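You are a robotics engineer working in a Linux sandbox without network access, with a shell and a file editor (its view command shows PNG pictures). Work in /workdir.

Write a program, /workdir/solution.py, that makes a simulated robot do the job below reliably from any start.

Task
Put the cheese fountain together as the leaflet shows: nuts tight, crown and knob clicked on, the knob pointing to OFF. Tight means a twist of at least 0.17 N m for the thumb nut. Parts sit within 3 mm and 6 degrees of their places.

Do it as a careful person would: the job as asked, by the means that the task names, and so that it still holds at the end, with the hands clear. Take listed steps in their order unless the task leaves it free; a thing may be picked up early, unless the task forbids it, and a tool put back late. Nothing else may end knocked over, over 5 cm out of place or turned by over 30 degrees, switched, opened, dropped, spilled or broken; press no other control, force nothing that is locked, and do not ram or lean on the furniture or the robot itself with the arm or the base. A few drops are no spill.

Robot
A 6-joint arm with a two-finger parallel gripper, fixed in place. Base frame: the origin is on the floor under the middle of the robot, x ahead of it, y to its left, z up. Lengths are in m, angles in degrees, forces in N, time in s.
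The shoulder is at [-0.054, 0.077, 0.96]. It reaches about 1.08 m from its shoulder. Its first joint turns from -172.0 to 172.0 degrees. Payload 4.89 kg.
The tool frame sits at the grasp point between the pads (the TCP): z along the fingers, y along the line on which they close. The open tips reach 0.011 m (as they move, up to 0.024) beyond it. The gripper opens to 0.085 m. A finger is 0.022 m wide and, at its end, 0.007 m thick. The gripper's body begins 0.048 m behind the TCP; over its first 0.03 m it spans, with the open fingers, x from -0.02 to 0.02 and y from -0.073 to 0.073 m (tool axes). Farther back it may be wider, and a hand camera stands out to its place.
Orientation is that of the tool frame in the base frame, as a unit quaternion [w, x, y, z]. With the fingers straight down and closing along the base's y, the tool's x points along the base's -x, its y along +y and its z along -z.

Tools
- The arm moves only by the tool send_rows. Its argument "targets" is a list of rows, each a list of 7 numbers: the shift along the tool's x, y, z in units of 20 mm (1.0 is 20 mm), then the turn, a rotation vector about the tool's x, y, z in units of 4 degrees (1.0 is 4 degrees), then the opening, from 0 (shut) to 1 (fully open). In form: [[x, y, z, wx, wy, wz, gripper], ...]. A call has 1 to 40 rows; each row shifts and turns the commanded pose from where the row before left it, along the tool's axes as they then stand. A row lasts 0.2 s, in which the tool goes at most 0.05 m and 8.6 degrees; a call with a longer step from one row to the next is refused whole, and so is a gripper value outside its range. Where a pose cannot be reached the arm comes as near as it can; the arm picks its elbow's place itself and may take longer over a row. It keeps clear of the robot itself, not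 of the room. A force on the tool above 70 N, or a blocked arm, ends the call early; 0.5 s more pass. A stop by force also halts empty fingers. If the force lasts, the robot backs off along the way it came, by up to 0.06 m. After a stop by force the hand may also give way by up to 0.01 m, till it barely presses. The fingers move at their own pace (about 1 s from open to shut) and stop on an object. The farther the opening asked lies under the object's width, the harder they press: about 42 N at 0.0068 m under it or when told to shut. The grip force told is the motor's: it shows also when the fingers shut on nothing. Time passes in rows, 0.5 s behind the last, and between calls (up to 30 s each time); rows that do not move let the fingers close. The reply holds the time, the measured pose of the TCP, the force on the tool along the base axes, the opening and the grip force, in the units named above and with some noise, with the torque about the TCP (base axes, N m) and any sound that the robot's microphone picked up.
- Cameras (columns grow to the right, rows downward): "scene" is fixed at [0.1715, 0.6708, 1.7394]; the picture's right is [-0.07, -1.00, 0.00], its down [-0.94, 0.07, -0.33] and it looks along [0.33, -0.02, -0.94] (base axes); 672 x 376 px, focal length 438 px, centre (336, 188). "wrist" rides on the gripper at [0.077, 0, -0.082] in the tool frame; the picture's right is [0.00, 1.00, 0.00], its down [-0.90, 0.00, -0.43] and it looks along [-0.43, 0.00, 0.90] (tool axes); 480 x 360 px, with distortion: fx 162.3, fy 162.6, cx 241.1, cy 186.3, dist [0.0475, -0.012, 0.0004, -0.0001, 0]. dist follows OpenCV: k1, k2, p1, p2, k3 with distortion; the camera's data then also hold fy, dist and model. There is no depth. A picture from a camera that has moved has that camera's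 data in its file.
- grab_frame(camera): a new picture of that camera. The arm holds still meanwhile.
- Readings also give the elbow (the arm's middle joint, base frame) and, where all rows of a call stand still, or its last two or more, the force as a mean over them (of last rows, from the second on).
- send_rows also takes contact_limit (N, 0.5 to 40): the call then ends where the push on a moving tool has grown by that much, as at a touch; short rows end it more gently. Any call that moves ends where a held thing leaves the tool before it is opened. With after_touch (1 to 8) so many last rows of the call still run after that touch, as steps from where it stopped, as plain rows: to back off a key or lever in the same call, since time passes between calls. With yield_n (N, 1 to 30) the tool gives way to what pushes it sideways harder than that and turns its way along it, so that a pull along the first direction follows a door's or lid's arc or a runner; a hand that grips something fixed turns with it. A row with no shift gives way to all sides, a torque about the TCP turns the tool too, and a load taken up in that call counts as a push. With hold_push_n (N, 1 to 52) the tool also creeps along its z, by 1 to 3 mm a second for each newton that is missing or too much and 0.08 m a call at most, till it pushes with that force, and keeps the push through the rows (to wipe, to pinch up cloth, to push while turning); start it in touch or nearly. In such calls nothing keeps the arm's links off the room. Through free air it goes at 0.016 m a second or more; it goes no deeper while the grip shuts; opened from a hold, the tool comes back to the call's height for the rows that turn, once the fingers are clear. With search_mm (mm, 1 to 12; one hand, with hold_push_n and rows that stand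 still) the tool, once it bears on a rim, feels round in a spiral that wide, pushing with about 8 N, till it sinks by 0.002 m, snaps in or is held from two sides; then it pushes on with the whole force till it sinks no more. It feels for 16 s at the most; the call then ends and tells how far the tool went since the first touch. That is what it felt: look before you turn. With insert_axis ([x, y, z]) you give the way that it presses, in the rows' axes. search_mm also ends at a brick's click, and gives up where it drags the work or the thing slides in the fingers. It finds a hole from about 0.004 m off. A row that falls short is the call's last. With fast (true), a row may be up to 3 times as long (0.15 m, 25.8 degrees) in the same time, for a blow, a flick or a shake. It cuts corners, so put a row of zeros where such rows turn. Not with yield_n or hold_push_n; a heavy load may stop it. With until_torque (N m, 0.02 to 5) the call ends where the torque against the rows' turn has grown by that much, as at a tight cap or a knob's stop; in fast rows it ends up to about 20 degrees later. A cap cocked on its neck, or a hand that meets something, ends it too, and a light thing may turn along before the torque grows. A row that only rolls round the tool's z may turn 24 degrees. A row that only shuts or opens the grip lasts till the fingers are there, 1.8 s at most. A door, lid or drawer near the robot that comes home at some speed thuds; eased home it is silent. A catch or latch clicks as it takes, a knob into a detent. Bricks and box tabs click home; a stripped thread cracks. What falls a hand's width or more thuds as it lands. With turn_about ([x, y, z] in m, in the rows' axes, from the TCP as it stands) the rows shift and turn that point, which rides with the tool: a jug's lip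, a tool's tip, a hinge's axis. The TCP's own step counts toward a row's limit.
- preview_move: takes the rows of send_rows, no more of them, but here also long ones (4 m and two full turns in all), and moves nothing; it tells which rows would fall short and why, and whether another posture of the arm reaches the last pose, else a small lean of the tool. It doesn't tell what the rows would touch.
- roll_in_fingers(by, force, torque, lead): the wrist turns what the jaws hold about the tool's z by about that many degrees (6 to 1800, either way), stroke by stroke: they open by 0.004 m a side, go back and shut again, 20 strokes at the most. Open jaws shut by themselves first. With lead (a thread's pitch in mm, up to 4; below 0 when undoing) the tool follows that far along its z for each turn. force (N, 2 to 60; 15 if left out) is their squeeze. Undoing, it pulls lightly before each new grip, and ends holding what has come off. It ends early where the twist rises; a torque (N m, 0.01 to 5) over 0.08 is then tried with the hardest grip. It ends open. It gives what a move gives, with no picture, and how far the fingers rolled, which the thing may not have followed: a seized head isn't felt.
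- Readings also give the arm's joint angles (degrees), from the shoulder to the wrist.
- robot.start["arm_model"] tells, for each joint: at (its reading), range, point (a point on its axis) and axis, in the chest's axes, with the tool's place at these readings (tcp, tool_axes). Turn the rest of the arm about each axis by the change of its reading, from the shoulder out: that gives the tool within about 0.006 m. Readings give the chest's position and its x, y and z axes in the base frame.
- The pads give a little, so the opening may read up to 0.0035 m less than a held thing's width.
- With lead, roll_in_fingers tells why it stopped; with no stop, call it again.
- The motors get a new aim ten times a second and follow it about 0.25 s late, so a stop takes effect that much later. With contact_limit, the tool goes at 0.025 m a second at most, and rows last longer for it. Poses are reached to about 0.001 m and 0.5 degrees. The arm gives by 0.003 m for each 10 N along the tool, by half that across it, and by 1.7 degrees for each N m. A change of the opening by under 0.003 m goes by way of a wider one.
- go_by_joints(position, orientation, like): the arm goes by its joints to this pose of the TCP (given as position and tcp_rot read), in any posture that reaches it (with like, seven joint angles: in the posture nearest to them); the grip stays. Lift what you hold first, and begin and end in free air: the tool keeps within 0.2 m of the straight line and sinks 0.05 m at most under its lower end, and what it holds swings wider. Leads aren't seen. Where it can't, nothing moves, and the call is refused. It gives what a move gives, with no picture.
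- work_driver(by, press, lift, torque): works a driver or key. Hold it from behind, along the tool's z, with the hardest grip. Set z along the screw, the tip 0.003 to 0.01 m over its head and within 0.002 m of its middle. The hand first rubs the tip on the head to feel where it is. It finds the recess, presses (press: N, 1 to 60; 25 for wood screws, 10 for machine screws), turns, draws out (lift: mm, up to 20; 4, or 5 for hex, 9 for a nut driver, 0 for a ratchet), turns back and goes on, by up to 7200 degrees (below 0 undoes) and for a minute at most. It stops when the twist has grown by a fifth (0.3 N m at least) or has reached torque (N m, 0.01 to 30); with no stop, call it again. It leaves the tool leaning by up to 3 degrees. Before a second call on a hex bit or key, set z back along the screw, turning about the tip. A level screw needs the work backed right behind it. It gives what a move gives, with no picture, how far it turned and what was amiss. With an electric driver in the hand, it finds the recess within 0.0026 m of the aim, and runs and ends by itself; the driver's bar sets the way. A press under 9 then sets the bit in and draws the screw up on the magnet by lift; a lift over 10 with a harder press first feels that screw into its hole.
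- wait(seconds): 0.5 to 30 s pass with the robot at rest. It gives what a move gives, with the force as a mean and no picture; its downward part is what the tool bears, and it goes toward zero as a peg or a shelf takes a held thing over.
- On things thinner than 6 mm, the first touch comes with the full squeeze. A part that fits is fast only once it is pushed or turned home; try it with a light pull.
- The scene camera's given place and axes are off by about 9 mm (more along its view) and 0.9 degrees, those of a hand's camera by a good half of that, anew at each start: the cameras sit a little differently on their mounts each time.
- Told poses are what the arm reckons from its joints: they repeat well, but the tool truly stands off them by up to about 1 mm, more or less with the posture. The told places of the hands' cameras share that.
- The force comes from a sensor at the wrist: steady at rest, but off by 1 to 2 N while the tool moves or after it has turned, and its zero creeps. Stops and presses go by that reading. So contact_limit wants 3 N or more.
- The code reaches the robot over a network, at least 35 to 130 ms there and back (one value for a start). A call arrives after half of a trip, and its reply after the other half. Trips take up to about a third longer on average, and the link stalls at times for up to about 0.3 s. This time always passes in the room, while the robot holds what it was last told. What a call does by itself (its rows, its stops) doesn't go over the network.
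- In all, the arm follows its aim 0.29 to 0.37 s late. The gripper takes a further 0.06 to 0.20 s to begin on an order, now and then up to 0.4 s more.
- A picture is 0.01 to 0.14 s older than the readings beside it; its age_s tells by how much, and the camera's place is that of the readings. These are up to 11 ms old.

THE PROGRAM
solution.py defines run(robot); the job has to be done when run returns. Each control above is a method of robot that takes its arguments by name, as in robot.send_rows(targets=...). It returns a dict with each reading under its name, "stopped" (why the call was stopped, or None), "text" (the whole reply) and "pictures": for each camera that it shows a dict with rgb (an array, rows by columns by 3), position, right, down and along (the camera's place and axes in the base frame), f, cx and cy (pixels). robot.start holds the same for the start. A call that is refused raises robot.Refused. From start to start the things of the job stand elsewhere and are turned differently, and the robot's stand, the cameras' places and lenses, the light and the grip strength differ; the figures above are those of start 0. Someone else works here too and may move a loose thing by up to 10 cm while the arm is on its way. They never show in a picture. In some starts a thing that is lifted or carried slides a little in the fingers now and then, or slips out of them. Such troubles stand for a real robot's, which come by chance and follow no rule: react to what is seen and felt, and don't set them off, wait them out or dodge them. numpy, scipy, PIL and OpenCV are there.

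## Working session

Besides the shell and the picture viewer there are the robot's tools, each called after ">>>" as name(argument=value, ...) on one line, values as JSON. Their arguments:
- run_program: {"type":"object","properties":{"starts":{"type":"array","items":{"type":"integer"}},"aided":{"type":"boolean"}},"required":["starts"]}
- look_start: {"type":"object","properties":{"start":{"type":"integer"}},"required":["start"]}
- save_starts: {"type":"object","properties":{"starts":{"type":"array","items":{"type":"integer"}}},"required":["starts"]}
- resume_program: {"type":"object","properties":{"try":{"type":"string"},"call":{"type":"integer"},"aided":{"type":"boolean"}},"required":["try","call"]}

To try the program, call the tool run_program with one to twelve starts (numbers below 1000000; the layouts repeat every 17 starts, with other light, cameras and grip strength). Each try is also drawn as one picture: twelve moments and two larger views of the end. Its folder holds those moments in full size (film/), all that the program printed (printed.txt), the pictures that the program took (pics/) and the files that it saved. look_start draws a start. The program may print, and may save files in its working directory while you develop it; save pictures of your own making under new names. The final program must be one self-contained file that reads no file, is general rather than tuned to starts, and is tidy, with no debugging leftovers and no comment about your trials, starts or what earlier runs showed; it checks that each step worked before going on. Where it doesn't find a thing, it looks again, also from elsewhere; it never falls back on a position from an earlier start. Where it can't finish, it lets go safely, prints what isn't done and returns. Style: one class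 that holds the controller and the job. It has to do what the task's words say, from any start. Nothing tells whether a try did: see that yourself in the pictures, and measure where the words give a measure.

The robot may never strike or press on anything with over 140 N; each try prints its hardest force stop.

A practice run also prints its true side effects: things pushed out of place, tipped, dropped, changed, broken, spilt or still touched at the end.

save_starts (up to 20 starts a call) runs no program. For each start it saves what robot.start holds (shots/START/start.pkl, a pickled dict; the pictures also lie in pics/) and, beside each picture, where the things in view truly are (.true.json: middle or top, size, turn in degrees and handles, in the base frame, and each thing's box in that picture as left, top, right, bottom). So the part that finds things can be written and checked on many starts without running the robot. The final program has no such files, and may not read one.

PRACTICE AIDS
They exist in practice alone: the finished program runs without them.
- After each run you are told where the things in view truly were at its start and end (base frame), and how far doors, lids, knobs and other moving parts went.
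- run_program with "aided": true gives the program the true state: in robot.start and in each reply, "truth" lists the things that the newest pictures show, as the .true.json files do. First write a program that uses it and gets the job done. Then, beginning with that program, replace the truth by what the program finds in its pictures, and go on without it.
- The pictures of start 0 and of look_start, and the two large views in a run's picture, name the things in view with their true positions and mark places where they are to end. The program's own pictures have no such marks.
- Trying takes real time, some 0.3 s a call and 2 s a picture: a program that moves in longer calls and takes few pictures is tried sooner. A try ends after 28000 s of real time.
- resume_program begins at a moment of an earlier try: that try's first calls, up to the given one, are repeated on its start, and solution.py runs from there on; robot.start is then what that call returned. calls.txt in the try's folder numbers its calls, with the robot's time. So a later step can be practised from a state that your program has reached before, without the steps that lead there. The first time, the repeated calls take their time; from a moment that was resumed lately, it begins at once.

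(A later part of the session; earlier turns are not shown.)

```bash
cd /workdir; grep -n "def \|^class " solution.py | head -200; grep -n "no free way" solution.py
```

```text
26:def unit(v):
30:def turn(vector):
35:def turn_vector(matrix):
39:def heading(yaw):
43:def spokes(count):
48:def bearing_of(vector):
52:def wrap(angle, period=360.0):
56:def pose(place, axes=np.eye(3)):
60:def shifted(at, by):
64:def swung(at, vector, pivot):
68:def spun(at, angle):
73:def joined(frame, at):
78:def carried_by(frame, points):
82:def seen_from(frame, at):
86:def drawn_toward(at, goal, distance, angle):
93:def tilt_of(at):
97:def yaw_of(at):
103:def make_view(picture, correction=np.zeros(6)):
119:def correct_view(view, correction):
124:def project(view, points):
137:def camera_rays(view, pixels):
144:def on_level(view, pixels, height):
149:def sample(image, pixels, kind=cv2.INTER_LINEAR):
156:def lathe(profile, rings=(), sides=(), at=(0, 0)):
162:def spaced(start, end, step):
166:def shape(*lathes, lines=(), block=()):
185:def middle_of(form, at):
189:def lowest(form, at):
193:def hidden(form, points, eye):
218:def outline(form, eye, step):
246:def visible_edges(form, at, view, others, spacing):
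259:def edges_in_view(form, at, view, others=(), spacing=2.5):
270:def grain_map(view, blur):
283:def agreement(view, pixels, along, blur):
290:def match(form, at, views, others=()):
302:def edge_profiles(view, pixels, along, offsets):
313:def fit(form, at, views, slack, others=(), widths=(2.0, 1.4, 1.0, 0.7, 0.7), about=None):
352:def contrast(form, at, views, others=()):
364:def sweep(form, at, views, shifts, blur, others=()):
381:def grid(half, step):
386:def search(form, at, views, radius, count=6, others=()):
402:def best_turn(form, at, views, angles, others=()):
407:def best_of(fits):
411:def with_pointer(knob, views):
446:def tier_shape(skirt, waist, collar, foot, top):
451:def box(*ranges):
495:def seat(offset, mouth, entry=None):
531:def kind_of(name):
535:def shape_of(name):
539:def footprint(name):
544:def assembly(names):
558:def resting(form, axes, spot):
563:def ways_to_lie(name):
578:def hand_axes(yaw, pitch):
583:def tip_depth(width):
588:def chain(start, end, radius, count):
593:def hand_balls(width):
614:def placed(balls, at):
618:def arm_posture(tool):
629:def arm_balls(tool):
641:def reachable(tool, margin=1.0):
648:def mask_hand(view, tool, width, margin):
661:def line_poses(start, end, step, angle=7.0):
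672:def feature_tracks(views):
700:def calibrate(views):
707:    def misses(correction):
734:def line_gaps(points, starts, ends):
740:def gaps(form, at, balls):
753:def room_gaps(room, balls):
760:def small_balls(points):
769:def grip(width, gap, across, level, pitches, rise=40):
803:def hold(name, yaw, pitch):
811:def pinch_holds(name):
824:def moved_hold(one, at):
828:def leaning(one, tilt):
833:def least_tilt(name, one):
850:def hand_yaw(tool):
856:def within_reach(tool):
866:def way_up(tool, centre, dodge, level):
877:def turn_points(start, end):
885:def nearest_on(path, at):
887:    def change(a, b):
900:def least_score(kind):
904:def looks_right(kind, at, views):
909:def oddness(shift, angle):
915:def with_spin(name, at, views):
928:def turned_near(form, at, views, radius, angles, others):
934:def fountain_near(form, at, views, radius):
943:def without(view, known):
952:def unexplained_spots(views, room, size):
977:def settled(name, at, views, others):
990:def best_placing(name, poses, shifts, views, others):
1000:def lying_near(name, spot, views, others):
1024:class FountainBuilder:
1027:    def __init__(self, robot):
1045:    def take(self, reply):
1053:    def listen(self, reply):
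1057:    def send(self, poses, openings=None, **options):
1085:    def slide(self, goal, step=0.01, **options):
1088:    def set_opening(self, *openings):
1091:    def balls(self):
1097:    def others(self, *skip):
1101:    def gaps(self, balls, *skip):
1104:    def clearance(self, tools, balls, name=None):
1115:    def route(self, goal, balls):
1136:    def travel(self, goal, opening=None):
1146:    def carry(self, goal):
1164:    def look(self, margin=0.003):
1174:    def find_base(self, attempt):
1188:    def lookouts(self, attempt):
1193:    def glide(self, goal):
1198:    def survey(self, attempt):
1217:    def look_round(self, attempt, doubtful=None):
1234:    def find_fixtures(self, views):
1245:    def standing(self, kind, views, level=0.0):
1255:    def find_upright(self, names, views):
1267:    def is_vacant(self, kind, at):
1272:    def find_stray(self, name, views, last_seen):
1298:    def over_seat(self, name, views):
1306:    def look_closely(self, name, at):
1322:    def confirm(self, name, views):
1337:    def see_held(self, view):
1356:    def see_fountain(self, views):
1364:    def set_base(self, at):
1368:    def seat_of(self, name):
1371:    def see_work(self, name, views):
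1384:    def part(self):
1387:    def tool_at(self, at):
1391:    def merit(self, name, tool, one, back=None):
1402:    def holds(self, name, at, rise):
1410:    def plan_grasp(self, name):
1418:            def onward(spin):
1433:    def free_spots(self, name):
1442:    def plan_setting_down(self, name, one, least):
1457:    def plan_righting(self, name, gain):
1474:    def fetch(self, name):
1495:    def pick(self, name, one):
1499:        def goal():
1502:        def check():
1533:    def put_down(self, at):
1540:    def set_aside(self):
1548:    def let_go(self):
1559:    def seat_merit(self, name, spin):
1563:    def bring(self, name):
1568:        def over(height):
1584:    def centre_on(self, place):
1591:    def sink(self, depth, limit=4):
1595:    def insert(self, name):
1623:    def see_seated(self, name):
1631:    def is_seated(self, name):
1642:    def round_nut(self, name, yaw):
1646:    def stroke_range(self, name):
1659:    def yaw_on_base(self):
1662:    def arc(self, name, last, step=8):
1669:    def regrip(self, name, yaw, opening):
1676:    def see_nut(self, name):
1690:    def run_down(self, name, high, low):
1701:    def draw_tight(self, name, high, low):
1720:    def screw_down(self, name):
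1742:    def stand_back(self):
1754:    def mount(self, name, attempt):
1772:    def leave(self, attempt):
1781:    def persist(self, name, step):
1791:    def build(self):
1801:def run(robot):
1133:            raise RuntimeError("there is no free way for the hand")
```

```bash
cd /workdir; sed -n 1020,1345p solution.py
```

```text
NUT_FREE, NUT_LIGHT = 0.033, 0.02  # openings that clear a nut and that hold it lightly
TWISTS = [0.3] * 7 + [0.23] * 17  # N m, stroke by stroke; a weak grip slips below the first value


class FountainBuilder:
    """Drives the arm and does the job. A step that cannot go on raises RuntimeError."""

    def __init__(self, robot):
        self.robot = robot
        self.fitted = False
        self.take(robot.start)
        self.aim = self.home = self.tool
        self.opening = FULL_OPENING
        self.correction = np.zeros(6)
        self.things = {}
        self.room = None
        self.held = None
        self.hold = None
        self.in_hand = None
        self.stood = None
        self.failed = []
        self.done = []

    # ------------------------------------------------------------ moving

    def take(self, reply):
        w, *xyz = reply["tcp_rot"]
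        self.reply = reply
        self.stopped = reply.get("stopped") or ("out of reach" if "out of reach" in reply.get("text", "") else "")
        self.tool = pose(reply["position"], Rotation.from_quat([*xyz, w]).as_matrix())
        self.width = min(max(reply["grip_width"], 0.0), FULL_OPENING)
        self.listen(reply)

    def listen(self, reply):
        for sound in re.findall("snap|click|pop", reply.get("heard") or ""):
            self.fitted = sound != "pop"

    def send(self, poses, openings=None, **options):
        """Runs the tool through poses and tells whether it got to the last of them.

        Rows are steps from the controller's aim, which is never told. It is summed from the steps, rounded
        as the controller takes them, and kept near the measured pose whenever the tool is free.
        """
        goals = list(zip(poses, openings or [self.opening] * len(poses)))
        for first in range(0, len(goals), 40):
            path, rows = [self.aim], []
            for goal, self.opening in goals[first:first + 40]:
                step = seen_from(path[-1], goal)
                shift, swing = step.place.round(4), turn_vector(step.axes).round(1)
                path.append(joined(path[-1], pose(shift, turn(swing))))
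                rows.append(np.r_[shift / 0.02, swing / 4, self.opening / FULL_OPENING].tolist())
            self.take(self.robot.send_rows(targets=rows, **options))
            if self.stopped:
                self.aim = nearest_on(path, self.tool) if "row's line" in self.stopped else self.tool
            elif np.linalg.norm(self.reply["force"]) < 7 and not options:
                self.aim = drawn_toward(path[-1], self.tool, 0.8 * MM, 0.35)
            else:
                self.aim = path[-1]
            if self.held and (self.width < self.hold.width / 2 - 0.002 or "left the tool" in self.reply["text"]):
                self.held = None
                raise RuntimeError("it slipped out of the fingers")
            if self.stopped:
                return False
        return True

    def slide(self, goal, step=0.01, **options):
        return self.send(line_poses(self.aim, goal, step) + [goal], **options)

    def set_opening(self, *openings):
        self.send([self.aim] * len(openings), [min(opening, FULL_OPENING) for opening in openings])

    def balls(self):
        balls = hand_balls(self.width)
        if self.held:
            balls = np.vstack([balls, small_balls(carried_by(self.in_hand, shape_of(self.held).skin))])
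        return balls

    def others(self, *skip):
        """Shapes and poses of the things that are known."""
        return [(shape_of(name), at) for name, at in self.things.items() if name not in skip]

    def gaps(self, balls, *skip):
        return np.min([gaps(form, at, balls) for form, at in self.others(*skip)], 0)

    def clearance(self, tools, balls, name=None):
        """For each pose, the least distance to anything of the arm and of balls that ride with the tool.

        At a named part, which is left out, the fingers may go beyond the work area.
        """
        balls = np.vstack([part for tool in tools for part in (placed(balls, tool), arm_balls(tool))])
        walls = room_gaps(self.room, balls)
        if name:
            walls = np.where(balls[:, 3] > 0.008, walls, balls[:, 2] - balls[:, 3] - self.room.place[2] + MM)
        return np.minimum(self.gaps(balls, name), walls).reshape(len(tools), -1).min(1)

    def route(self, goal, balls):
        """Way points of the lowest free way to a pose."""
        start, centre, best = self.aim, self.things["base"].place, None
        at_ends = self.clearance([start, goal], balls) - 0.002
        levels = [0.0, *np.arange(min(start.place[2], goal.place[2]) + 0.02, 1.3, 0.02)]
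        for (first, last), level in product(DODGES, levels):
            up, down = way_up(start, centre, first, level), way_up(goal, centre, last, level)[::-1]
            points = up + turn_points(up[-1], down[0]) + down
            path = [at for a, b in zip(points, points[1:]) for at in line_poses(a, b, 0.015, 6)]
            if all(reachable(at, 0.25) for at in path):
                away = np.array([[np.linalg.norm((at.place - end.place)[:2]) for end in (start, goal)] for at in path])
                need, room = np.minimum((at_ends + 0.1 * away).min(1), 0.02), self.clearance(path, balls)
                lack = (need - room).max()
                if lack <= 0:
                    return points
                if np.all(room > np.minimum(need, 0.003)) and (best is None or lack < best[0] - MM):
                    best = lack, points
        if best is None:
            raise RuntimeError("there is no free way for the hand")
        return best[1]

    def travel(self, goal, opening=None):
        """Takes the hand to a pose by a free way; the fingers narrow before it sets out or widen as it arrives."""
        if opening and opening < self.opening:
            self.set_opening(opening)
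        points = self.route(goal, self.balls())
        path = [at for a, b in zip(points, points[1:]) for at in line_poses(a, b, 0.045, 7.5)] + [goal]
        openings = [self.opening] * (len(path) - 2) + [opening or self.opening] * 2
        if not self.send(path, openings):
            raise RuntimeError(f"the hand was stopped on its way ({self.stopped})")

    def carry(self, goal):
        """Takes a held part to the fountain, low over the table while there is room, where a fall does least harm."""
        start, balls, last = self.aim, self.balls(), None
        level = pose([*goal.place[:2], start.place[2]], goal.axes)
        points = [start, *turn_points(start, level), level]
        for at in [at for a, b in zip(points, points[1:]) for at in line_poses(a, b, 0.015, 6)]:
            skin = carried_by(joined(at, self.in_hand), shape_of(self.held).skin) - self.things["base"].place
            column = [shifted(at, up * UP) for up in (0.03, 0.06, 0.09, 0.12)]
            if np.hypot(*skin[:, :2].T).min() < BOWL_RADIUS + 0.03 or self.clearance(column, balls).min() < 0.015:
                break
            if reachable(at) and self.clearance([at], balls) > 0.02:
                last = at
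        if last and np.linalg.norm(last.place - start.place) > 0.02:
            self.travel(last)
        self.travel(goal)

    # ------------------------------------------------------------ finding things

    def look(self, margin=0.003):
        reply = self.robot.grab_frame(camera="wrist")
        self.listen(reply)
        view = make_view(reply["pictures"]["wrist"], self.correction)
        view.tool = self.tool
        mask_hand(view, self.tool, self.width, margin)
        if self.held:
            view.carried = [(shape_of(self.held), self.part())]
        return view

    def find_base(self, attempt):
        """Finds the bowl with the scene camera, and then with the hand camera how the base is turned."""
        inward = -0.05 * (attempt % 3) * heading(bearing_of(self.home.place - ARM_AXIS))
        self.glide(pose([*(self.home.place + inward)[:2], SAFE_HEIGHT], self.home.axes))
        view = make_view(self.robot.grab_frame(camera="scene")["pictures"]["scene"])
        bowl = shape(SHAPES["base"].lathes[0])
        found = search(bowl, pose(on_level(view, view.centre, TABLE_HEIGHT)[0]), [view], 0.45, 3)[0]
        if found.score < 0.3:
            raise RuntimeError("it is nowhere to be seen")
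        self.room = pose(found.place, turn(bearing_of(found.place - ARM_AXIS) * UP))
        self.glide(within_reach(self.lookouts(attempt)[0]))
        found = fountain_near(SHAPES["base"], self.room, [self.look()], 0.05)
        self.room = pose([*found.place[:2], TABLE_HEIGHT], found.axes)

    def lookouts(self, attempt):
        """Poses from which the hand camera overlooks the table, slightly other ones at each attempt."""
        aside = 0.02 * heading(137 * attempt) * (attempt > 0)
        return [joined(self.room, pose(place + aside, hand_axes(yaw, pitch))) for *place, yaw, pitch in SURVEY]

    def glide(self, goal):
        """Moves straight to a pose high over the table."""
        if not self.slide(goal, 0.045):
            raise RuntimeError(f"the hand was stopped on its way ({self.stopped})")

    def survey(self, attempt):
        """Calibrates the hand camera and finds the base and all that stands round it."""
        self.things, self.correction, views = {}, np.zeros(6), []
        if attempt:
            self.glide(within_reach(pose([*self.aim.place[:2], SAFE_HEIGHT], self.aim.axes)))
        self.find_base(attempt)
        for at in self.lookouts(attempt):
            self.glide(at)
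            views.append(self.look(0.009))
        self.correction = calibrate(views)
        for view in views:
            correct_view(view, self.correction)
            mask_hand(view, view.tool, self.width, 0.003)
        self.room = self.things["base"] = fountain_near(SHAPES["base"], self.room, views, 0.05)
        self.find_fixtures(views[:7])
        self.find_upright(LOOSE_THINGS, views[:7])
        if not all(name in self.things for name in SEATS):
            self.look_round(ATTEMPTS)

    def look_round(self, attempt, doubtful=None):
        """Measures the fountain and all loose parts anew, and searches for those that are gone or in doubt."""
        views = []
        for at in self.lookouts(attempt)[:7]:
            self.travel(at, FULL_OPENING)
            views.append(self.look())
        if self.see_fountain(views) < 0.35:
            self.set_base(fountain_near(assembly(self.done), self.things["base"], views, 0.12))
        lost = [name for name in SEATS if name not in self.done
                and (name == doubtful or name not in self.things or not self.confirm(name, views))]
        last_seen = {name: self.things.pop(name, None) for name in lost}
        if "auger" in lost:
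            self.find_upright(["auger"], views)
        for name in lost:
            if name not in self.things:
                self.find_stray(name, views, last_seen[name])

    def find_fixtures(self, views):
        """Finds the table's corner, from which the room is reckoned, and the boards behind this kit and the next."""
        at = turned_near(SHAPES["table"], self.room, views, 0.03, range(-7, 8), self.others())
        if at.score > 0.3:
            self.room = at
        for name, left in (("leaflet 1", 0.05), ("leaflet 2", -0.52)):
            at = joined(self.room, pose([0.17, left, 0]))
            at = turned_near(SHAPES["leaflet"], at, views, 0.11, range(-12, 13, 3), self.others())
            if at.score > 0.2:
                self.things[name] = at

    def standing(self, kind, views, level=0.0):
        """The best matches on the whole table for a thing that stands upright, best first."""
        form, others, found = SHAPES[kind], self.others("rest"), []
        middle = pose(carried_by(self.room, np.array([-0.04, -0.03, level])))
        for at in search(shape(form.lathes[0]), middle, views, 0.42, 12, others[:1]):
            if kind == "tower":
                at = best_turn(form, at, views, range(0, 180, 3), others)
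            found.append(fit(form, at, views, (3, 3, 0, 0, 0, 3 * (kind == "tower")), others))
        return sorted(found, key=lambda one: -one.score)

    def find_upright(self, names, views):
        """Finds things that stand upright, apart from those known."""
        for kind in dict.fromkeys(map(kind_of, names)):
            looks, level = ("auger on its rest", REST_HEIGHT) if kind == "auger" else (kind, 0)
            wanted = [name for name in names if kind_of(name) == kind]
            for at in self.standing(looks, views, level):
                at = with_spin(kind, at, views) if wanted else at
                if wanted and self.is_vacant(kind, at) and looks_right(kind, at, views):
                    self.things[wanted.pop(0)] = at
                    if kind == "auger":
                        self.things["rest"] = shifted(at, -REST_HEIGHT * UP)

    def is_vacant(self, kind, at):
        return all(np.linalg.norm((at.place - other.place)[:2]) > footprint(name) + footprint(kind) - 0.005
                   for name, other in self.things.items()
                   if shape_of(name).lathes and (name, kind) != ("rest", "auger"))

    def find_stray(self, name, views, last_seen):
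        """Finds a part however it lies, on the table, in the bowl or over its seat, and checks that from near by."""
        form, others = shape_of(name), self.others()
        loose = self.others("base", *self.done)
        spots = unexplained_spots([without(view, others) for view in views], self.room, form.size)
        views = [without(view, loose) for view in views]
        spots += [at.place for at in self.standing(kind_of(name), views)[:3]]
        if last_seen:
            spots.append(np.r_[middle_of(form, last_seen)[:2], self.room.place[2]])
        if form.size < 0.04:
            spots += [carried_by(self.things["base"], 0.055 * spoke + BOWL_FLOOR * UP) for spoke in spokes(6)]
        guesses = [lying_near(name, spot, views, others) for spot in spots] + [self.over_seat(name, views)]
        taken = [middle_of(form, at) for other, at in self.things.items() if shape_of(other) is form]
        guesses = sorted((one for one in guesses if one.score > 0.6 * least_score(name)), key=lambda one: -one.score)
        for guess in guesses[:6] + [self.seat_of(name)]:
            middle = middle_of(form, guess)
            level = max(lowest(form, guess), self.room.place[2])
            if all(np.linalg.norm(middle - one) > 0.015 for one in taken):
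                taken.append(middle)
                near = [without(view, loose) for view in self.look_closely(name, guess)] or views
                fits = [lying_near(name, np.r_[middle[:2], level], near, others), settled(name, guess, near, others)]
                at = max(fits, key=lambda at: at.score - 20 * max(self.room.place[2] - lowest(form, at), 0))
                if looks_right(kind_of(name), at, near) and lowest(form, at) > self.room.place[2] - 0.005:
                    self.things[name] = with_spin(name, at, near)
                    return

    def over_seat(self, name, views):
        """The best match for a part that has come to rest on its way down to its seat."""
        aside = np.arange(-0.012, 0.013, 0.003)
        shifts = np.array(box(aside, aside, np.arange(0, SEATS[name].entry + 0.004, 0.003)))
        leans = [np.zeros(3), *12 * spokes(6), *25 * spokes(12)]
        poses = [joined(self.seat_of(name), pose(np.zeros(3), turn(lean))) for lean in leans]
        return best_placing(name, poses, shifts, views, self.others())

    def look_closely(self, name, at):
        """Pictures of a part from three sides, as near as there is room for."""
        self.things[name], views = at, []
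        middle, balls = middle_of(shape_of(name), at), hand_balls(FULL_OPENING)
        try:
            for yaw in bearing_of(middle - ARM_AXIS) + np.array([-110, 0, 100]):
                low = pose(middle + shape_of(name).size * UP - 0.015 * heading(yaw), hand_axes(yaw, 8))
                tools = [within_reach(shifted(low, up * UP)) for up in np.arange(0.04, 0.3, 0.02)]
                free = [tool for tool in tools if reachable(tool) and self.clearance([tool], balls) > 0.03]
                if free:
                    self.travel(free[0])
                    views.append(self.look())
        finally:
            del self.things[name]
        return views

    def confirm(self, name, views):
        """Measures a loose part anew and tells whether it is still there."""
        at, looks, others = self.things[name], kind_of(name), self.others(name)
        if name == "auger" and "rest" in self.things and np.linalg.norm(at.place - self.things["rest"].place) < 0.015:
            looks, others = "auger on its rest", self.others(name, "rest")
        lean = 2 * (tilt_of(at) > UPRIGHT)
        slack = (3, 3, 0.3 + lean, lean, lean, 3 * (name == "tower"))
        at = with_spin(name, fit(SHAPES[looks], at, views, slack, others), views)
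        seen = at.score > 0.75 * least_score(name)
        if seen:
            self.things[name] = at
        return seen

    # ------------------------------------------------------------ measuring

    def see_held(self, view):
        """Measures how the part sits in the fingers, and whether it has slid or swung in them."""
        form, first, spin = shape_of(self.held), self.part(), float(len(shape_of(self.held).lines) > 0)
        about = pose(carried_by(self.tool, self.hold.pads), turn(yaw_of(self.tool) * UP))
        steady = fit(form, first, [view], (0.5, 0.3, 0.5, 0.3, 1.5, spin), about=about)
        shifts, guesses = grid(0.015, 0.0015)[:, [0, 2, 1]] @ about.axes.T, []
        for angle in np.linspace(-36, 36, 13 if form.size < 0.05 else 37):
            at = swung(first, angle * self.tool.axes[:, 1], about.place)
            scores = sweep(form, at, [view], shifts, 1.0) - oddness(shifts, angle) / 2
```

```bash
cd /workdir; sed -n 1345,1802p solution.py
```

```text
            scores = sweep(form, at, [view], shifts, 1.0) - oddness(shifts, angle) / 2
            guesses.append((scores.max(), shifted(at, shifts[scores.argmax()])))
        steady.score += 0.05
        fits = [steady]
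        for _, at in sorted(guesses, key=lambda guess: -guess[0])[:4]:
            at = fit(form, at, [view], (1, 0.3, 2, 0.3, 2, spin), about=about)
            shift = joined(at, seen_from(first, about)).place - about.place
            at.score -= oddness(shift, tilt_of(seen_from(first, at)))
            fits.append(at)
        self.in_hand = seen_from(self.tool, best_of(fits))

    def see_fountain(self, views):
        """Measures the base anew, with all that is on it, and tells how well it matches."""
        at = fit(assembly(self.done), self.things["base"], views, (1.5, 1.5, 0.1, 0, 0, 0.7),
                 self.others("base", *self.done))
        if at.score > FAINT:
            self.set_base(at)
        return at.score

    def set_base(self, at):
        self.things["base"] = at
        self.things.update({name: self.seat_of(name) for name in self.done})

    def seat_of(self, name):
        return joined(self.things["base"], pose(SEATS[name].offset))

    def see_work(self, name, views):
        """Adds a picture and measures the held part and its seat, going by the tower for those that sit round it."""
        views.append(self.look())
        self.see_held(views[-1])
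        seen = self.see_fountain(views) > FAINT
        if seen and "tier" in name:
            old = self.things["tower"]
            new = fit(SHAPES["tower"], old, views, (0.5, 0.5, 0, 0, 0, 0), self.others("tower"))
            self.set_base(shifted(self.things["base"], new.place - old.place))
        return seen

    # ------------------------------------------------------------ picking up and putting down

    def part(self):
        return joined(self.tool, self.in_hand)

    def tool_at(self, at):
        """The tool's pose that puts the held part at a pose."""
        return joined(at, seen_from(self.in_hand, pose(np.zeros(3))))

    def merit(self, name, tool, one, back=None):
        """How well a pose of the tool suits a hold on a part, and the way back from it; -inf where there is no room."""
        path = [joined(tool, pose(share * (one.back if back is None else back))) for share in np.linspace(0, 1, 4)]
        if not (reachable(path[0]) and reachable(path[-1])):
            return -np.inf
        room = self.clearance(path, np.vstack([hand_balls(one.opening), hand_balls(one.width)]), name).min() / MM
        aside = abs(wrap(yaw_of(tool) - bearing_of(tool.place - ARM_AXIS)))
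        failures = sum(np.linalg.norm(tool.place - at.place) < 0.035 and abs(wrap(yaw_of(tool) - yaw_of(at))) < 20
                       for at in self.failed)
        return min(room - 8, 0) + min(room - 20, 0) / 6 - (aside / 60) ** 2 - 3 * failures if room > 2 else -np.inf

    def holds(self, name, at, rise):
        """The merit of each hold (yaw against the part, pitch) on an upright part that there is room for."""
        merits = {}
        for yaw, (rank, pitch) in product(range(0, 360, 6), enumerate(GRIPS[kind_of(name)].pitches)):
            one = hold(name, yaw, pitch)
            merits[yaw, pitch] = self.merit(name, joined(at, one), one, rise * one.axes[2]) - rank
        return {key: merit for key, merit in merits.items() if merit > -np.inf}

    def plan_grasp(self, name):
        """The best hold, if any, and by how much the part must be turned on the table before it suits its seat."""
        at = self.things[name]
        here = self.holds(name, at, GRIPS[kind_of(name)].rise) if tilt_of(at) < UPRIGHT else {}
        plans = [(merit, key, 0) for key, merit in here.items()]
        if name in PERIODS and here:
            there, period = self.holds(name, self.seat_of(name), SEATS[name].entry + APPROACH), PERIODS[name]

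            def onward(spin):
                return [(merit + there[turned, pitch], (yaw, pitch), 0) for (yaw, pitch), merit in here.items()
                        for turned in range((yaw - spin) % period, 360, period) if (turned, pitch) in there]

            plans, balls = onward(0), small_balls(SHAPES[name].skin)
            for spin in range(-120, 121, 12):
                after = onward(spin)
                if after and self.gaps(placed(balls, spun(at, spin)), name).min() > 0.006:
                    plans += [(merit + here[(yaw + spin) % 360, pitch] + max(after)[0] - 1, (yaw, pitch), spin)
                              for (yaw, pitch), merit in here.items() if ((yaw + spin) % 360, pitch) in here]
        if not plans:
            return None, 0
        _, key, spin = max(plans)
        return hold(name, *key), spin

    def free_spots(self, name):
        """The places on the table round the fountain that have most room."""
        spots = carried_by(self.room, np.array(box(np.arange(-0.17, 0.1, 0.02), np.arange(-0.28, 0.25, 0.02), [0])))
        room, best = self.gaps(small_balls(spots + 0.02 * UP), name), []
        for _ in range(6):
            best.append(spots[room.argmax()])
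            room[np.linalg.norm(spots - best[-1], axis=1) < 0.07] = -1
        return best

    def plan_setting_down(self, name, one, least):
        """A free place for a part in a hold, as near to upright as the hand can get it; None if there is none."""
        form, spots = shape_of(name), self.free_spots(name)
        for tilt in range(least, least + 16, 5):
            plans = []
            for spot, yaw in product(spots, range(0, 360, 20)):
                at = resting(form, turn(yaw * UP) @ leaning(one, tilt), spot + RELEASE_HEIGHT * UP)
                room = self.gaps(small_balls(carried_by(at, form.skin)), name).min()
                if room > 0.015:
                    plans.append((self.merit(name, joined(at, one), one) + 100 * min(room, 0.06), at))
            merit, at = max(plans, key=lambda plan: plan[0], default=(-np.inf, None))
            if merit > -np.inf:
                return at
        return None

    def plan_righting(self, name, gain):
        """A hold, if any, in which a fallen or hemmed-in part can be set down nearer to upright by some angle."""
        at, plans = self.things[name], []
        level = bearing_of(at.axes[2])
        for pinch in pinch_holds(name):
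            least, balls = least_tilt(name, pinch), hand_balls(pinch.opening)
            for yaw in range(0, 360, 12) if least < max(tilt_of(at) - gain, 1) else ():
                one = moved_hold(pinch, swung(pinch, (level + yaw) * UP, np.zeros(3)))
                tool = joined(at, one)
                if tilt_of(tool) > 110 and (placed(balls, tool)[:, 2] - balls[:, 3]).min() > self.room.place[2]:
                    awkward = least / 3 + abs(one.pads[0]) / 0.007 + ((180 - tilt_of(tool)) / 40) ** 2
                    plans.append((self.merit(name, tool, one) - awkward - ((180 - tilt_of(one)) / 60) ** 2, least, one))
        for merit, least, one in sorted(plans, key=lambda plan: -plan[0])[:25]:
            if merit > -np.inf and self.plan_setting_down(name, one, least):
                return one
        return None

    def fetch(self, name):
        """Picks a part up in a hold that also suits its seat, setting it down anew first where that is needed."""
        for attempt in range(5):
            if name not in self.things:
                raise RuntimeError("it is nowhere to be seen")
            one, spin = self.plan_grasp(name)
            if one:
                self.pick(name, one)
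                if not spin:
                    return
                self.put_down(spun(self.stood, spin))
            else:
                one = self.plan_righting(name, 45) or self.plan_righting(name, -15)
                if not one:
                    raise RuntimeError("the hand has no room to take it")
                self.pick(name, one)
                self.set_aside()
                self.stand_back()
                self.look_round(attempt, name)
        raise RuntimeError("no hold on it suits its seat")

    def pick(self, name, one):
        """Grips and lifts a part. A pose in which that fails is kept in mind, so that another is tried next."""
        views, axes, pads = [], joined(self.things[name], one).axes, carried_by(one, one.pads)

        def goal():
            return pose(carried_by(self.things[name], pads) - axes @ one.pads, axes)

        def check():
            views.append(self.look())
            in_sight = len(edges_in_view(shape_of(name), self.things[name], views[-1], self.others(name))[0]) > 50
            if in_sight and not (self.confirm(name, views[-1:]) and self.confirm(name, views)):
                raise RuntimeError("it is not where it was")

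        self.failed.append(goal())
        self.travel(joined(goal(), pose(one.back)), one.opening)
        check()
        if not self.slide(goal(), contact_limit=4):
            short = (self.tool.place - goal().place) @ axes @ unit(one.back)
            if short > 0.003:
                raise RuntimeError("the hand met something near it")
            pads += one.axes @ unit(one.back) * (short + MM)
        check()
        if np.linalg.norm(goal().place - self.tool.place) > MM:
            self.slide(shifted(self.aim, goal().place - self.tool.place))
        self.set_opening(one.width + 0.004, 0)
        if abs(self.width - one.width) > 0.004:
            self.set_opening(one.opening)
            raise RuntimeError("the fingers missed it")
        self.held, self.hold, self.stood = name, one, self.things.pop(name)
        self.in_hand = seen_from(self.tool, self.stood)
        self.in_hand.place[1] -= carried_by(self.in_hand, pads)[1]
        if not self.slide(shifted(self.aim, LIFT * UP), contact_limit=10):
            self.slide(self.tool_at(self.stood), contact_limit=15)
            self.let_go()
            raise RuntimeError("it is held fast")
        self.failed.pop()
        self.see_held(self.look())

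    def put_down(self, at):
        self.travel(self.tool_at(shifted(at, LIFT * UP)))
        self.see_held(self.look())
        if self.slide(self.tool_at(shifted(at, 0.006 * UP)), contact_limit=5):
            self.sink(0.016)
        self.let_go()

    def set_aside(self):
        """Puts the held part down at a free place, as near to upright as may be."""
        one = moved_hold(self.hold, seen_from(self.part(), self.tool))
        at = self.plan_setting_down(self.held, one, least_tilt(self.held, one)) or self.stood
        self.failed.append(self.tool_at(at))
        self.put_down(at)
        self.failed.pop()

    def let_go(self):
        """Opens the fingers and takes the hand back off the part."""
        width = self.width
        self.things[self.held], self.held = self.part(), None
        self.set_opening(width + self.hold.opening - self.hold.width)
        if self.width < width + 0.004:
            raise RuntimeError("the fingers do not come off it")
        self.slide(joined(self.aim, pose(self.hold.back)))

    # ------------------------------------------------------------ fitting

    def seat_merit(self, name, spin):
        tool = self.tool_at(spun(self.seat_of(name), spin))
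        return self.merit(name, tool, self.hold, (SEATS[name].entry + APPROACH / 2) * tool.axes[2])

    def bring(self, name):
        """Carries the held part to just over the mouth of its seat."""
        where, views = SEATS[name], []
        spin = max(range(0, 360, PERIODS.get(name, 6)), key=lambda spin: self.seat_merit(name, spin))

        def over(height):
            if self.seat_merit(name, spin) == -np.inf:
                raise RuntimeError("the hand has no room at its seat")
            return self.tool_at(spun(shifted(self.seat_of(name), height * UP), spin))

        self.carry(over(where.entry + APPROACH))
        if not self.see_work(name, views) and name != "tower":  # the tower's plate hides the bowl from up there
            raise RuntimeError("the fountain is not where it was")
        self.slide(over(where.entry + 0.005), contact_limit=5)
        if where.entry > where.mouth:
            self.slide(over(where.mouth + 0.005), contact_limit=5)
        if not self.see_work(name, views):
            raise RuntimeError("the fountain is not where it was")
        self.slide(over(where.mouth + 0.003), contact_limit=5)
        self.hold.back = GRIPS[kind_of(name)].rise * self.aim.axes[2]

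    def centre_on(self, place):
        for _ in range(2):
            miss = (place - self.part().place) * [1, 1, 0]
            if np.abs(miss).max() < 0.6 * MM:
                break
            self.send([shifted(self.aim, 0.8 * np.clip(miss, -0.01, 0.01) * (np.abs(miss) > 0.6 * MM))])

    def sink(self, depth, limit=4):
        count = int(np.ceil(depth / 0.002))
        return self.send([shifted(self.aim, -depth * (k + 1) / count * UP) for k in range(count)], contact_limit=limit)

    def insert(self, name):
        """Lowers the held part onto its seat, feeling round for the way in where it catches."""
        goal = self.seat_of(name).place + THREAD_LENGTH * UP * (kind_of(name) == "nut")
        offsets = [radius * MM * heading(yaw + yaw_of(self.tool))
                   for radius, step in ((0, 360), (1.1, 90), (2.2, 60)) for yaw in range(0, 360, step)]
        self.fitted = False
        for offset in offsets:
            self.centre_on(goal + offset)
            for push in (6, 8, 11, 14):
                before = self.part().place[2] - goal[2]
                inside = before < SEATS[name].mouth / 2
                self.sink(max(before, 0) + 0.006, push if inside else 6)
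                height = self.part().place[2] - goal[2]
                if name not in SNAP_FITS:
                    self.fitted = height < 0.0025
                if self.fitted:
                    return
                if height < -0.003:
                    raise RuntimeError("it went past its seat")
                if before - height < 0.5 * MM and not inside:
                    break
                self.send([self.tool])
            self.send([shifted(self.tool, 0.002 * UP)])
            self.see_held(self.look())
            if tilt_of(self.part()) > UPRIGHT:
                break
        raise RuntimeError("it does not go onto its seat")

    def see_seated(self, name):
        """Measures a part that has just been let go on its seat."""
        views = [self.look()]
        at = fit(shape_of(name), self.things[name], views, (1, 1, 1, 1, 1, name == "tower"), self.others(name))
        if at.score < (0.12 if name == "auger" else 0.25):
            raise RuntimeError("it is not seen on its seat")
        self.things[name] = with_spin(name, at, views)

    def is_seated(self, name):
        """Whether a part was felt or heard to go home, and is seen at its place."""
        if not self.fitted or name not in self.things:
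            return False
        at = seen_from(self.seat_of(name), self.things[name])
        return (np.linalg.norm(at.place[:2]) < 0.003 and tilt_of(at) < 4
                and -0.004 < at.place[2] < 0.003 + THREAD_LENGTH * (kind_of(name) == "nut")
                and abs(wrap(yaw_of(at), PERIODS.get(name, 1))) < 4.5)

    # ------------------------------------------------------------ the nuts

    def round_nut(self, name, yaw):
        """The tool's pose that holds a nut on its stud, at a yaw against the base."""
        return joined(pose(self.things[name].place, self.things["base"].axes), hold(name, yaw, NUT_PITCH))

    def stroke_range(self, name):
        """The highest and the lowest yaw between which the hand can turn round a nut on its stud."""
        balls, free = hand_balls(GRIPS["nut"].opening), []
        down = self.seat_of(name).place - self.things[name].place
        for yaw in bearing_of(-SEATS[name].offset) + np.arange(-90, 91, 3):
            tool = shifted(self.round_nut(name, yaw), down)
            if reachable(shifted(tool, 0.01 * UP)) and self.clearance([tool], balls[balls[:, 2] < 0.005], name) > 0.004:
                free.append(yaw)
        longest = max(np.split(free, np.flatnonzero(np.diff(free) > 4) + 1), key=len)
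        if len(longest) < 10:
            raise RuntimeError("the hand has no room to turn it")
        return longest[-1], longest[0]

    def yaw_on_base(self):
        return yaw_of(seen_from(self.things["base"], self.aim))

    def arc(self, name, last, step=8):
        """Poses of the hand on its way round a nut to a yaw."""
        change = wrap(last - self.yaw_on_base())
        count = max(1, int(np.ceil(abs(change) / step)))
        pace = np.r_[0.5, np.ones(count - 1), 0.5]
        return [self.round_nut(name, last - (1 - share) * change) for share in np.cumsum(pace) / count]

    def regrip(self, name, yaw, opening):
        path = [self.aim, *self.arc(name, yaw)]
        if not self.send(path + path[-1:] * 2, [NUT_FREE] * (len(path) + 1) + [opening]):
            raise RuntimeError("the hand was stopped on its way round it")
        if abs(self.width - GRIPS["nut"].width) > 0.0022:
            raise RuntimeError("the fingers missed it")

    def see_nut(self, name):
        """Measures a nut on its stud; its distance from the camera is taken from the fountain, which shows it better.

        A small sideways change is not followed, or the strokes would walk the base over the table.
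        """
        self.set_opening(GRIPS["nut"].opening)
        views = [self.look()]
        self.see_fountain(views)
        at = pose([*self.seat_of(name).place[:2], self.things[name].place[2]], turn(yaw_of(self.tool) * UP))
        at = fit(SHAPES["nut"], at, views, (0.1, 1.5, 0.7, 0, 0, 0), self.others(name))
        if at.score < 0.15:
            raise RuntimeError("it is not seen on its stud")
        self.things[name] = drawn_toward(pose([*self.things[name].place[:2], at.place[2]]), at, 2 * MM, 0)

    def run_down(self, name, high, low):
        """Turns a nut down to the tower's plate, with a grip so light that the fingers slip there."""
        thread = min(self.things[name].place[2] - self.seat_of(name).place[2], THREAD_LENGTH)
        gain = (high - low) / 360 * THREAD_LEAD
        for stroke in range(int(np.ceil(thread / gain)), 0, -1):
            self.regrip(name, high, NUT_LIGHT)
            self.send(self.arc(name, low), until_torque=TWISTS[0])
            self.things[name] = shifted(self.things[name], -gain * UP)
            if stroke % 3 == 1:
                self.see_nut(name)

    def draw_tight(self, name, high, low):
        """Turns a nut on in slow, firm strokes; tells whether two in a row met the twist asked for at once.

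        A stop late in a stroke does not count, since the sensor's zero drifts as the hand turns.
        After a stop, the next stroke takes the nut's eight sides as the jaws last held them.
        """
        stops, start = 0, low + 54
        for twist in TWISTS:
            self.regrip(name, min(high, start), 0)
            first = self.yaw_on_base()
            self.send(self.arc(name, low, 4), until_torque=twist)
            last, stopped = self.yaw_on_base(), "torque" in self.stopped
            stops = stops + 1 if stopped and wrap(first - last) < 14 else 0
            start = low + (16 + (last - low - 16) % 45 if stopped else 54)
            self.see_nut(name)
            if stops == 2:
                return True
        return False

    def screw_down(self, name):
        high, low = self.stroke_range(name)
        one = hold(name, 0, NUT_PITCH)
        merit, entry = max((self.merit(name, self.round_nut(name, yaw), one, 0.025 * one.axes[2]), yaw)
                           for yaw in np.arange(low, high, 6))
        if merit == -np.inf:
            raise RuntimeError("the hand has no room to get at it")
        self.travel(shifted(self.round_nut(name, entry), 0.025 * UP), one.opening)
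        self.see_nut(name)
        if not self.slide(self.round_nut(name, entry), contact_limit=4):
            self.failed.append(self.tool)
            raise RuntimeError("the hand met something near it")
        self.run_down(name, high, low)
        tight = self.draw_tight(name, high, low)
        self.send(self.arc(name, entry))
        self.slide(shifted(self.aim, 0.025 * UP))
        self.see_nut(name)
        if not tight or self.things[name].place[2] > self.seat_of(name).place[2] + 0.003:
            raise RuntimeError("it does not draw tight on the plate")

    # ------------------------------------------------------------ the whole

    def stand_back(self):
        """Puts a held part back on the table, and takes the hand up off the work."""
        if not self.held:
            self.set_opening(max(self.opening, self.width + 0.008))
            self.slide(within_reach(shifted(self.aim, 0.05 * UP)), contact_limit=15)
            return
        self.see_held(self.look())
        if tilt_of(self.stood) < UPRIGHT and self.stood.place[2] < self.room.place[2] + 2 * REST_HEIGHT:
            self.put_down(self.stood)
        else:
            self.set_aside()

    def mount(self, name, attempt):
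        """Does one step of the leaflet; after any trouble it looks round first."""
        if attempt:
            self.stand_back()
            self.look_round(attempt, None if self.is_seated(name) else name)
        if not self.is_seated(name):
            self.fetch(name)
            self.bring(name)
            self.insert(name)
            self.let_go()
            self.see_seated(name)
        if not self.is_seated(name):
            raise RuntimeError("it does not sit right")
        if kind_of(name) == "nut":
            self.screw_down(name)
        self.done.append(name)
        self.fitted = False

    def leave(self, attempt):
        """Takes the hand clear of everything; a part that cannot be put back is lowered until it rests."""
        if self.held and attempt:
            self.sink(lowest(shape_of(self.held), self.part()) - self.room.place[2] + 0.005)
            self.let_go()
        self.stand_back()
        if self.things:
            self.travel(self.lookouts(attempt)[0], FULL_OPENING)

    def persist(self, name, step):
        """Tries a step until it works, and tells whether it did."""
        for attempt in range(ATTEMPTS):
            try:
                step(attempt)
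                return True
            except (RuntimeError, ValueError, self.robot.Refused) as trouble:
                print(f"{name}: {trouble}")
        return False

    def build(self):
        if self.persist("base", self.survey):
            for name in SEATS:
                if not self.persist(name, partial(self.mount, name)):
                    break
        self.persist("hand", self.leave)
        missing = [name for name in SEATS if name not in self.done]
        print("Not done: " + ", ".join(missing) if missing else "The fountain is together.")


def run(robot):
    FountainBuilder(robot).build()
```

```bash
cd /workdir/runs/042_start170000; ls film; head -72 calls.txt | awk '{printf "%s %s %s; ", $1,$2,$4}'; ls pics | grep png | tr '\n' ' '
```

```text
00_0s.png
01_8s.png
02_28s.png
03_69s.png
04_81s.png
05_101s.png
06_116s.png
07_172s.png
08_196s.png
09_219s.png
10_259s.png
11_275s.png
1 1.6 send_rows; 2 1.7 grab_frame; 3 6.1 send_rows; 4 6.2 grab_frame; 5 8.3 send_rows; 6 8.3 grab_frame; 7 10.6 send_rows; 8 10.7 grab_frame; 9 12.9 send_rows; 10 12.9 grab_frame; 11 16.8 send_rows; 12 16.8 grab_frame; 13 19.5 send_rows; 14 19.5 grab_frame; 15 22.4 send_rows; 16 22.4 grab_frame; 17 25.1 send_rows; 18 25.2 grab_frame; 19 28.2 send_rows; 20 28.3 grab_frame; 21 31.3 send_rows; 22 31.4 grab_frame; 23 62.8 send_rows; 24 68.8 send_rows; 25 68.9 grab_frame; 26 72.7 send_rows; 27 72.7 grab_frame; 28 74.7 send_rows; 29 77.3 send_rows; 30 77.4 grab_frame; 31 81.1 send_rows; 32 84.8 send_rows; 33 84.9 grab_frame; 34 86.8 send_rows; 35 86.8 grab_frame; 36 88.1 send_rows; 37 92.0 send_rows; 38 93.2 send_rows; 39 95.8 send_rows; 40 95.9 grab_frame; 41 100.7 send_rows; 42 100.8 grab_frame; 43 103.9 send_rows; 44 103.9 grab_frame; 45 105.8 send_rows; 46 108.4 send_rows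; 47 108.4 grab_frame; 48 112.0 send_rows; 49 113.2 send_rows; 50 116.2 send_rows; 51 119.5 send_rows; 52 119.5 grab_frame; 53 121.8 send_rows; 54 121.8 grab_frame; 55 124.1 send_rows; 56 124.1 grab_frame; 57 127.8 send_rows; 58 127.8 grab_frame; 59 130.4 send_rows; 60 130.5 grab_frame; 61 133.3 send_rows; 62 133.4 grab_frame; 63 135.8 send_rows; 64 135.9 grab_frame; 65 172.3 send_rows; 66 172.3 grab_frame; 67 176.6 send_rows; 68 176.7 grab_frame; 69 180.8 send_rows; 70 180.8 grab_frame; 71 186.0 send_rows; 72 190.0 send_rows; 000_scene.png 000_wrist.png 002_scene.png 004_wrist.png 007_wrist.png 009_wrist.png 011_wrist.png 014_wrist.png 016_wrist.png 019_wrist.png 021_wrist.png 024_wrist.png 026_wrist.png 031_wrist.png 033_wrist.png 037_wrist.png 041_wrist.png 044_wrist.png 050_wrist.png 053_wrist.png 055_wrist.png 059_wrist.png 065_wrist.png 067_wrist.png 070_wrist.png 072_wrist.png 074_wrist.png 077_wrist.png 079_wrist.png 082_wrist.png 084_wrist.png 086_wrist.png 090_wrist.png 092_wrist.png 097_wrist.png 100_wrist.png 
```

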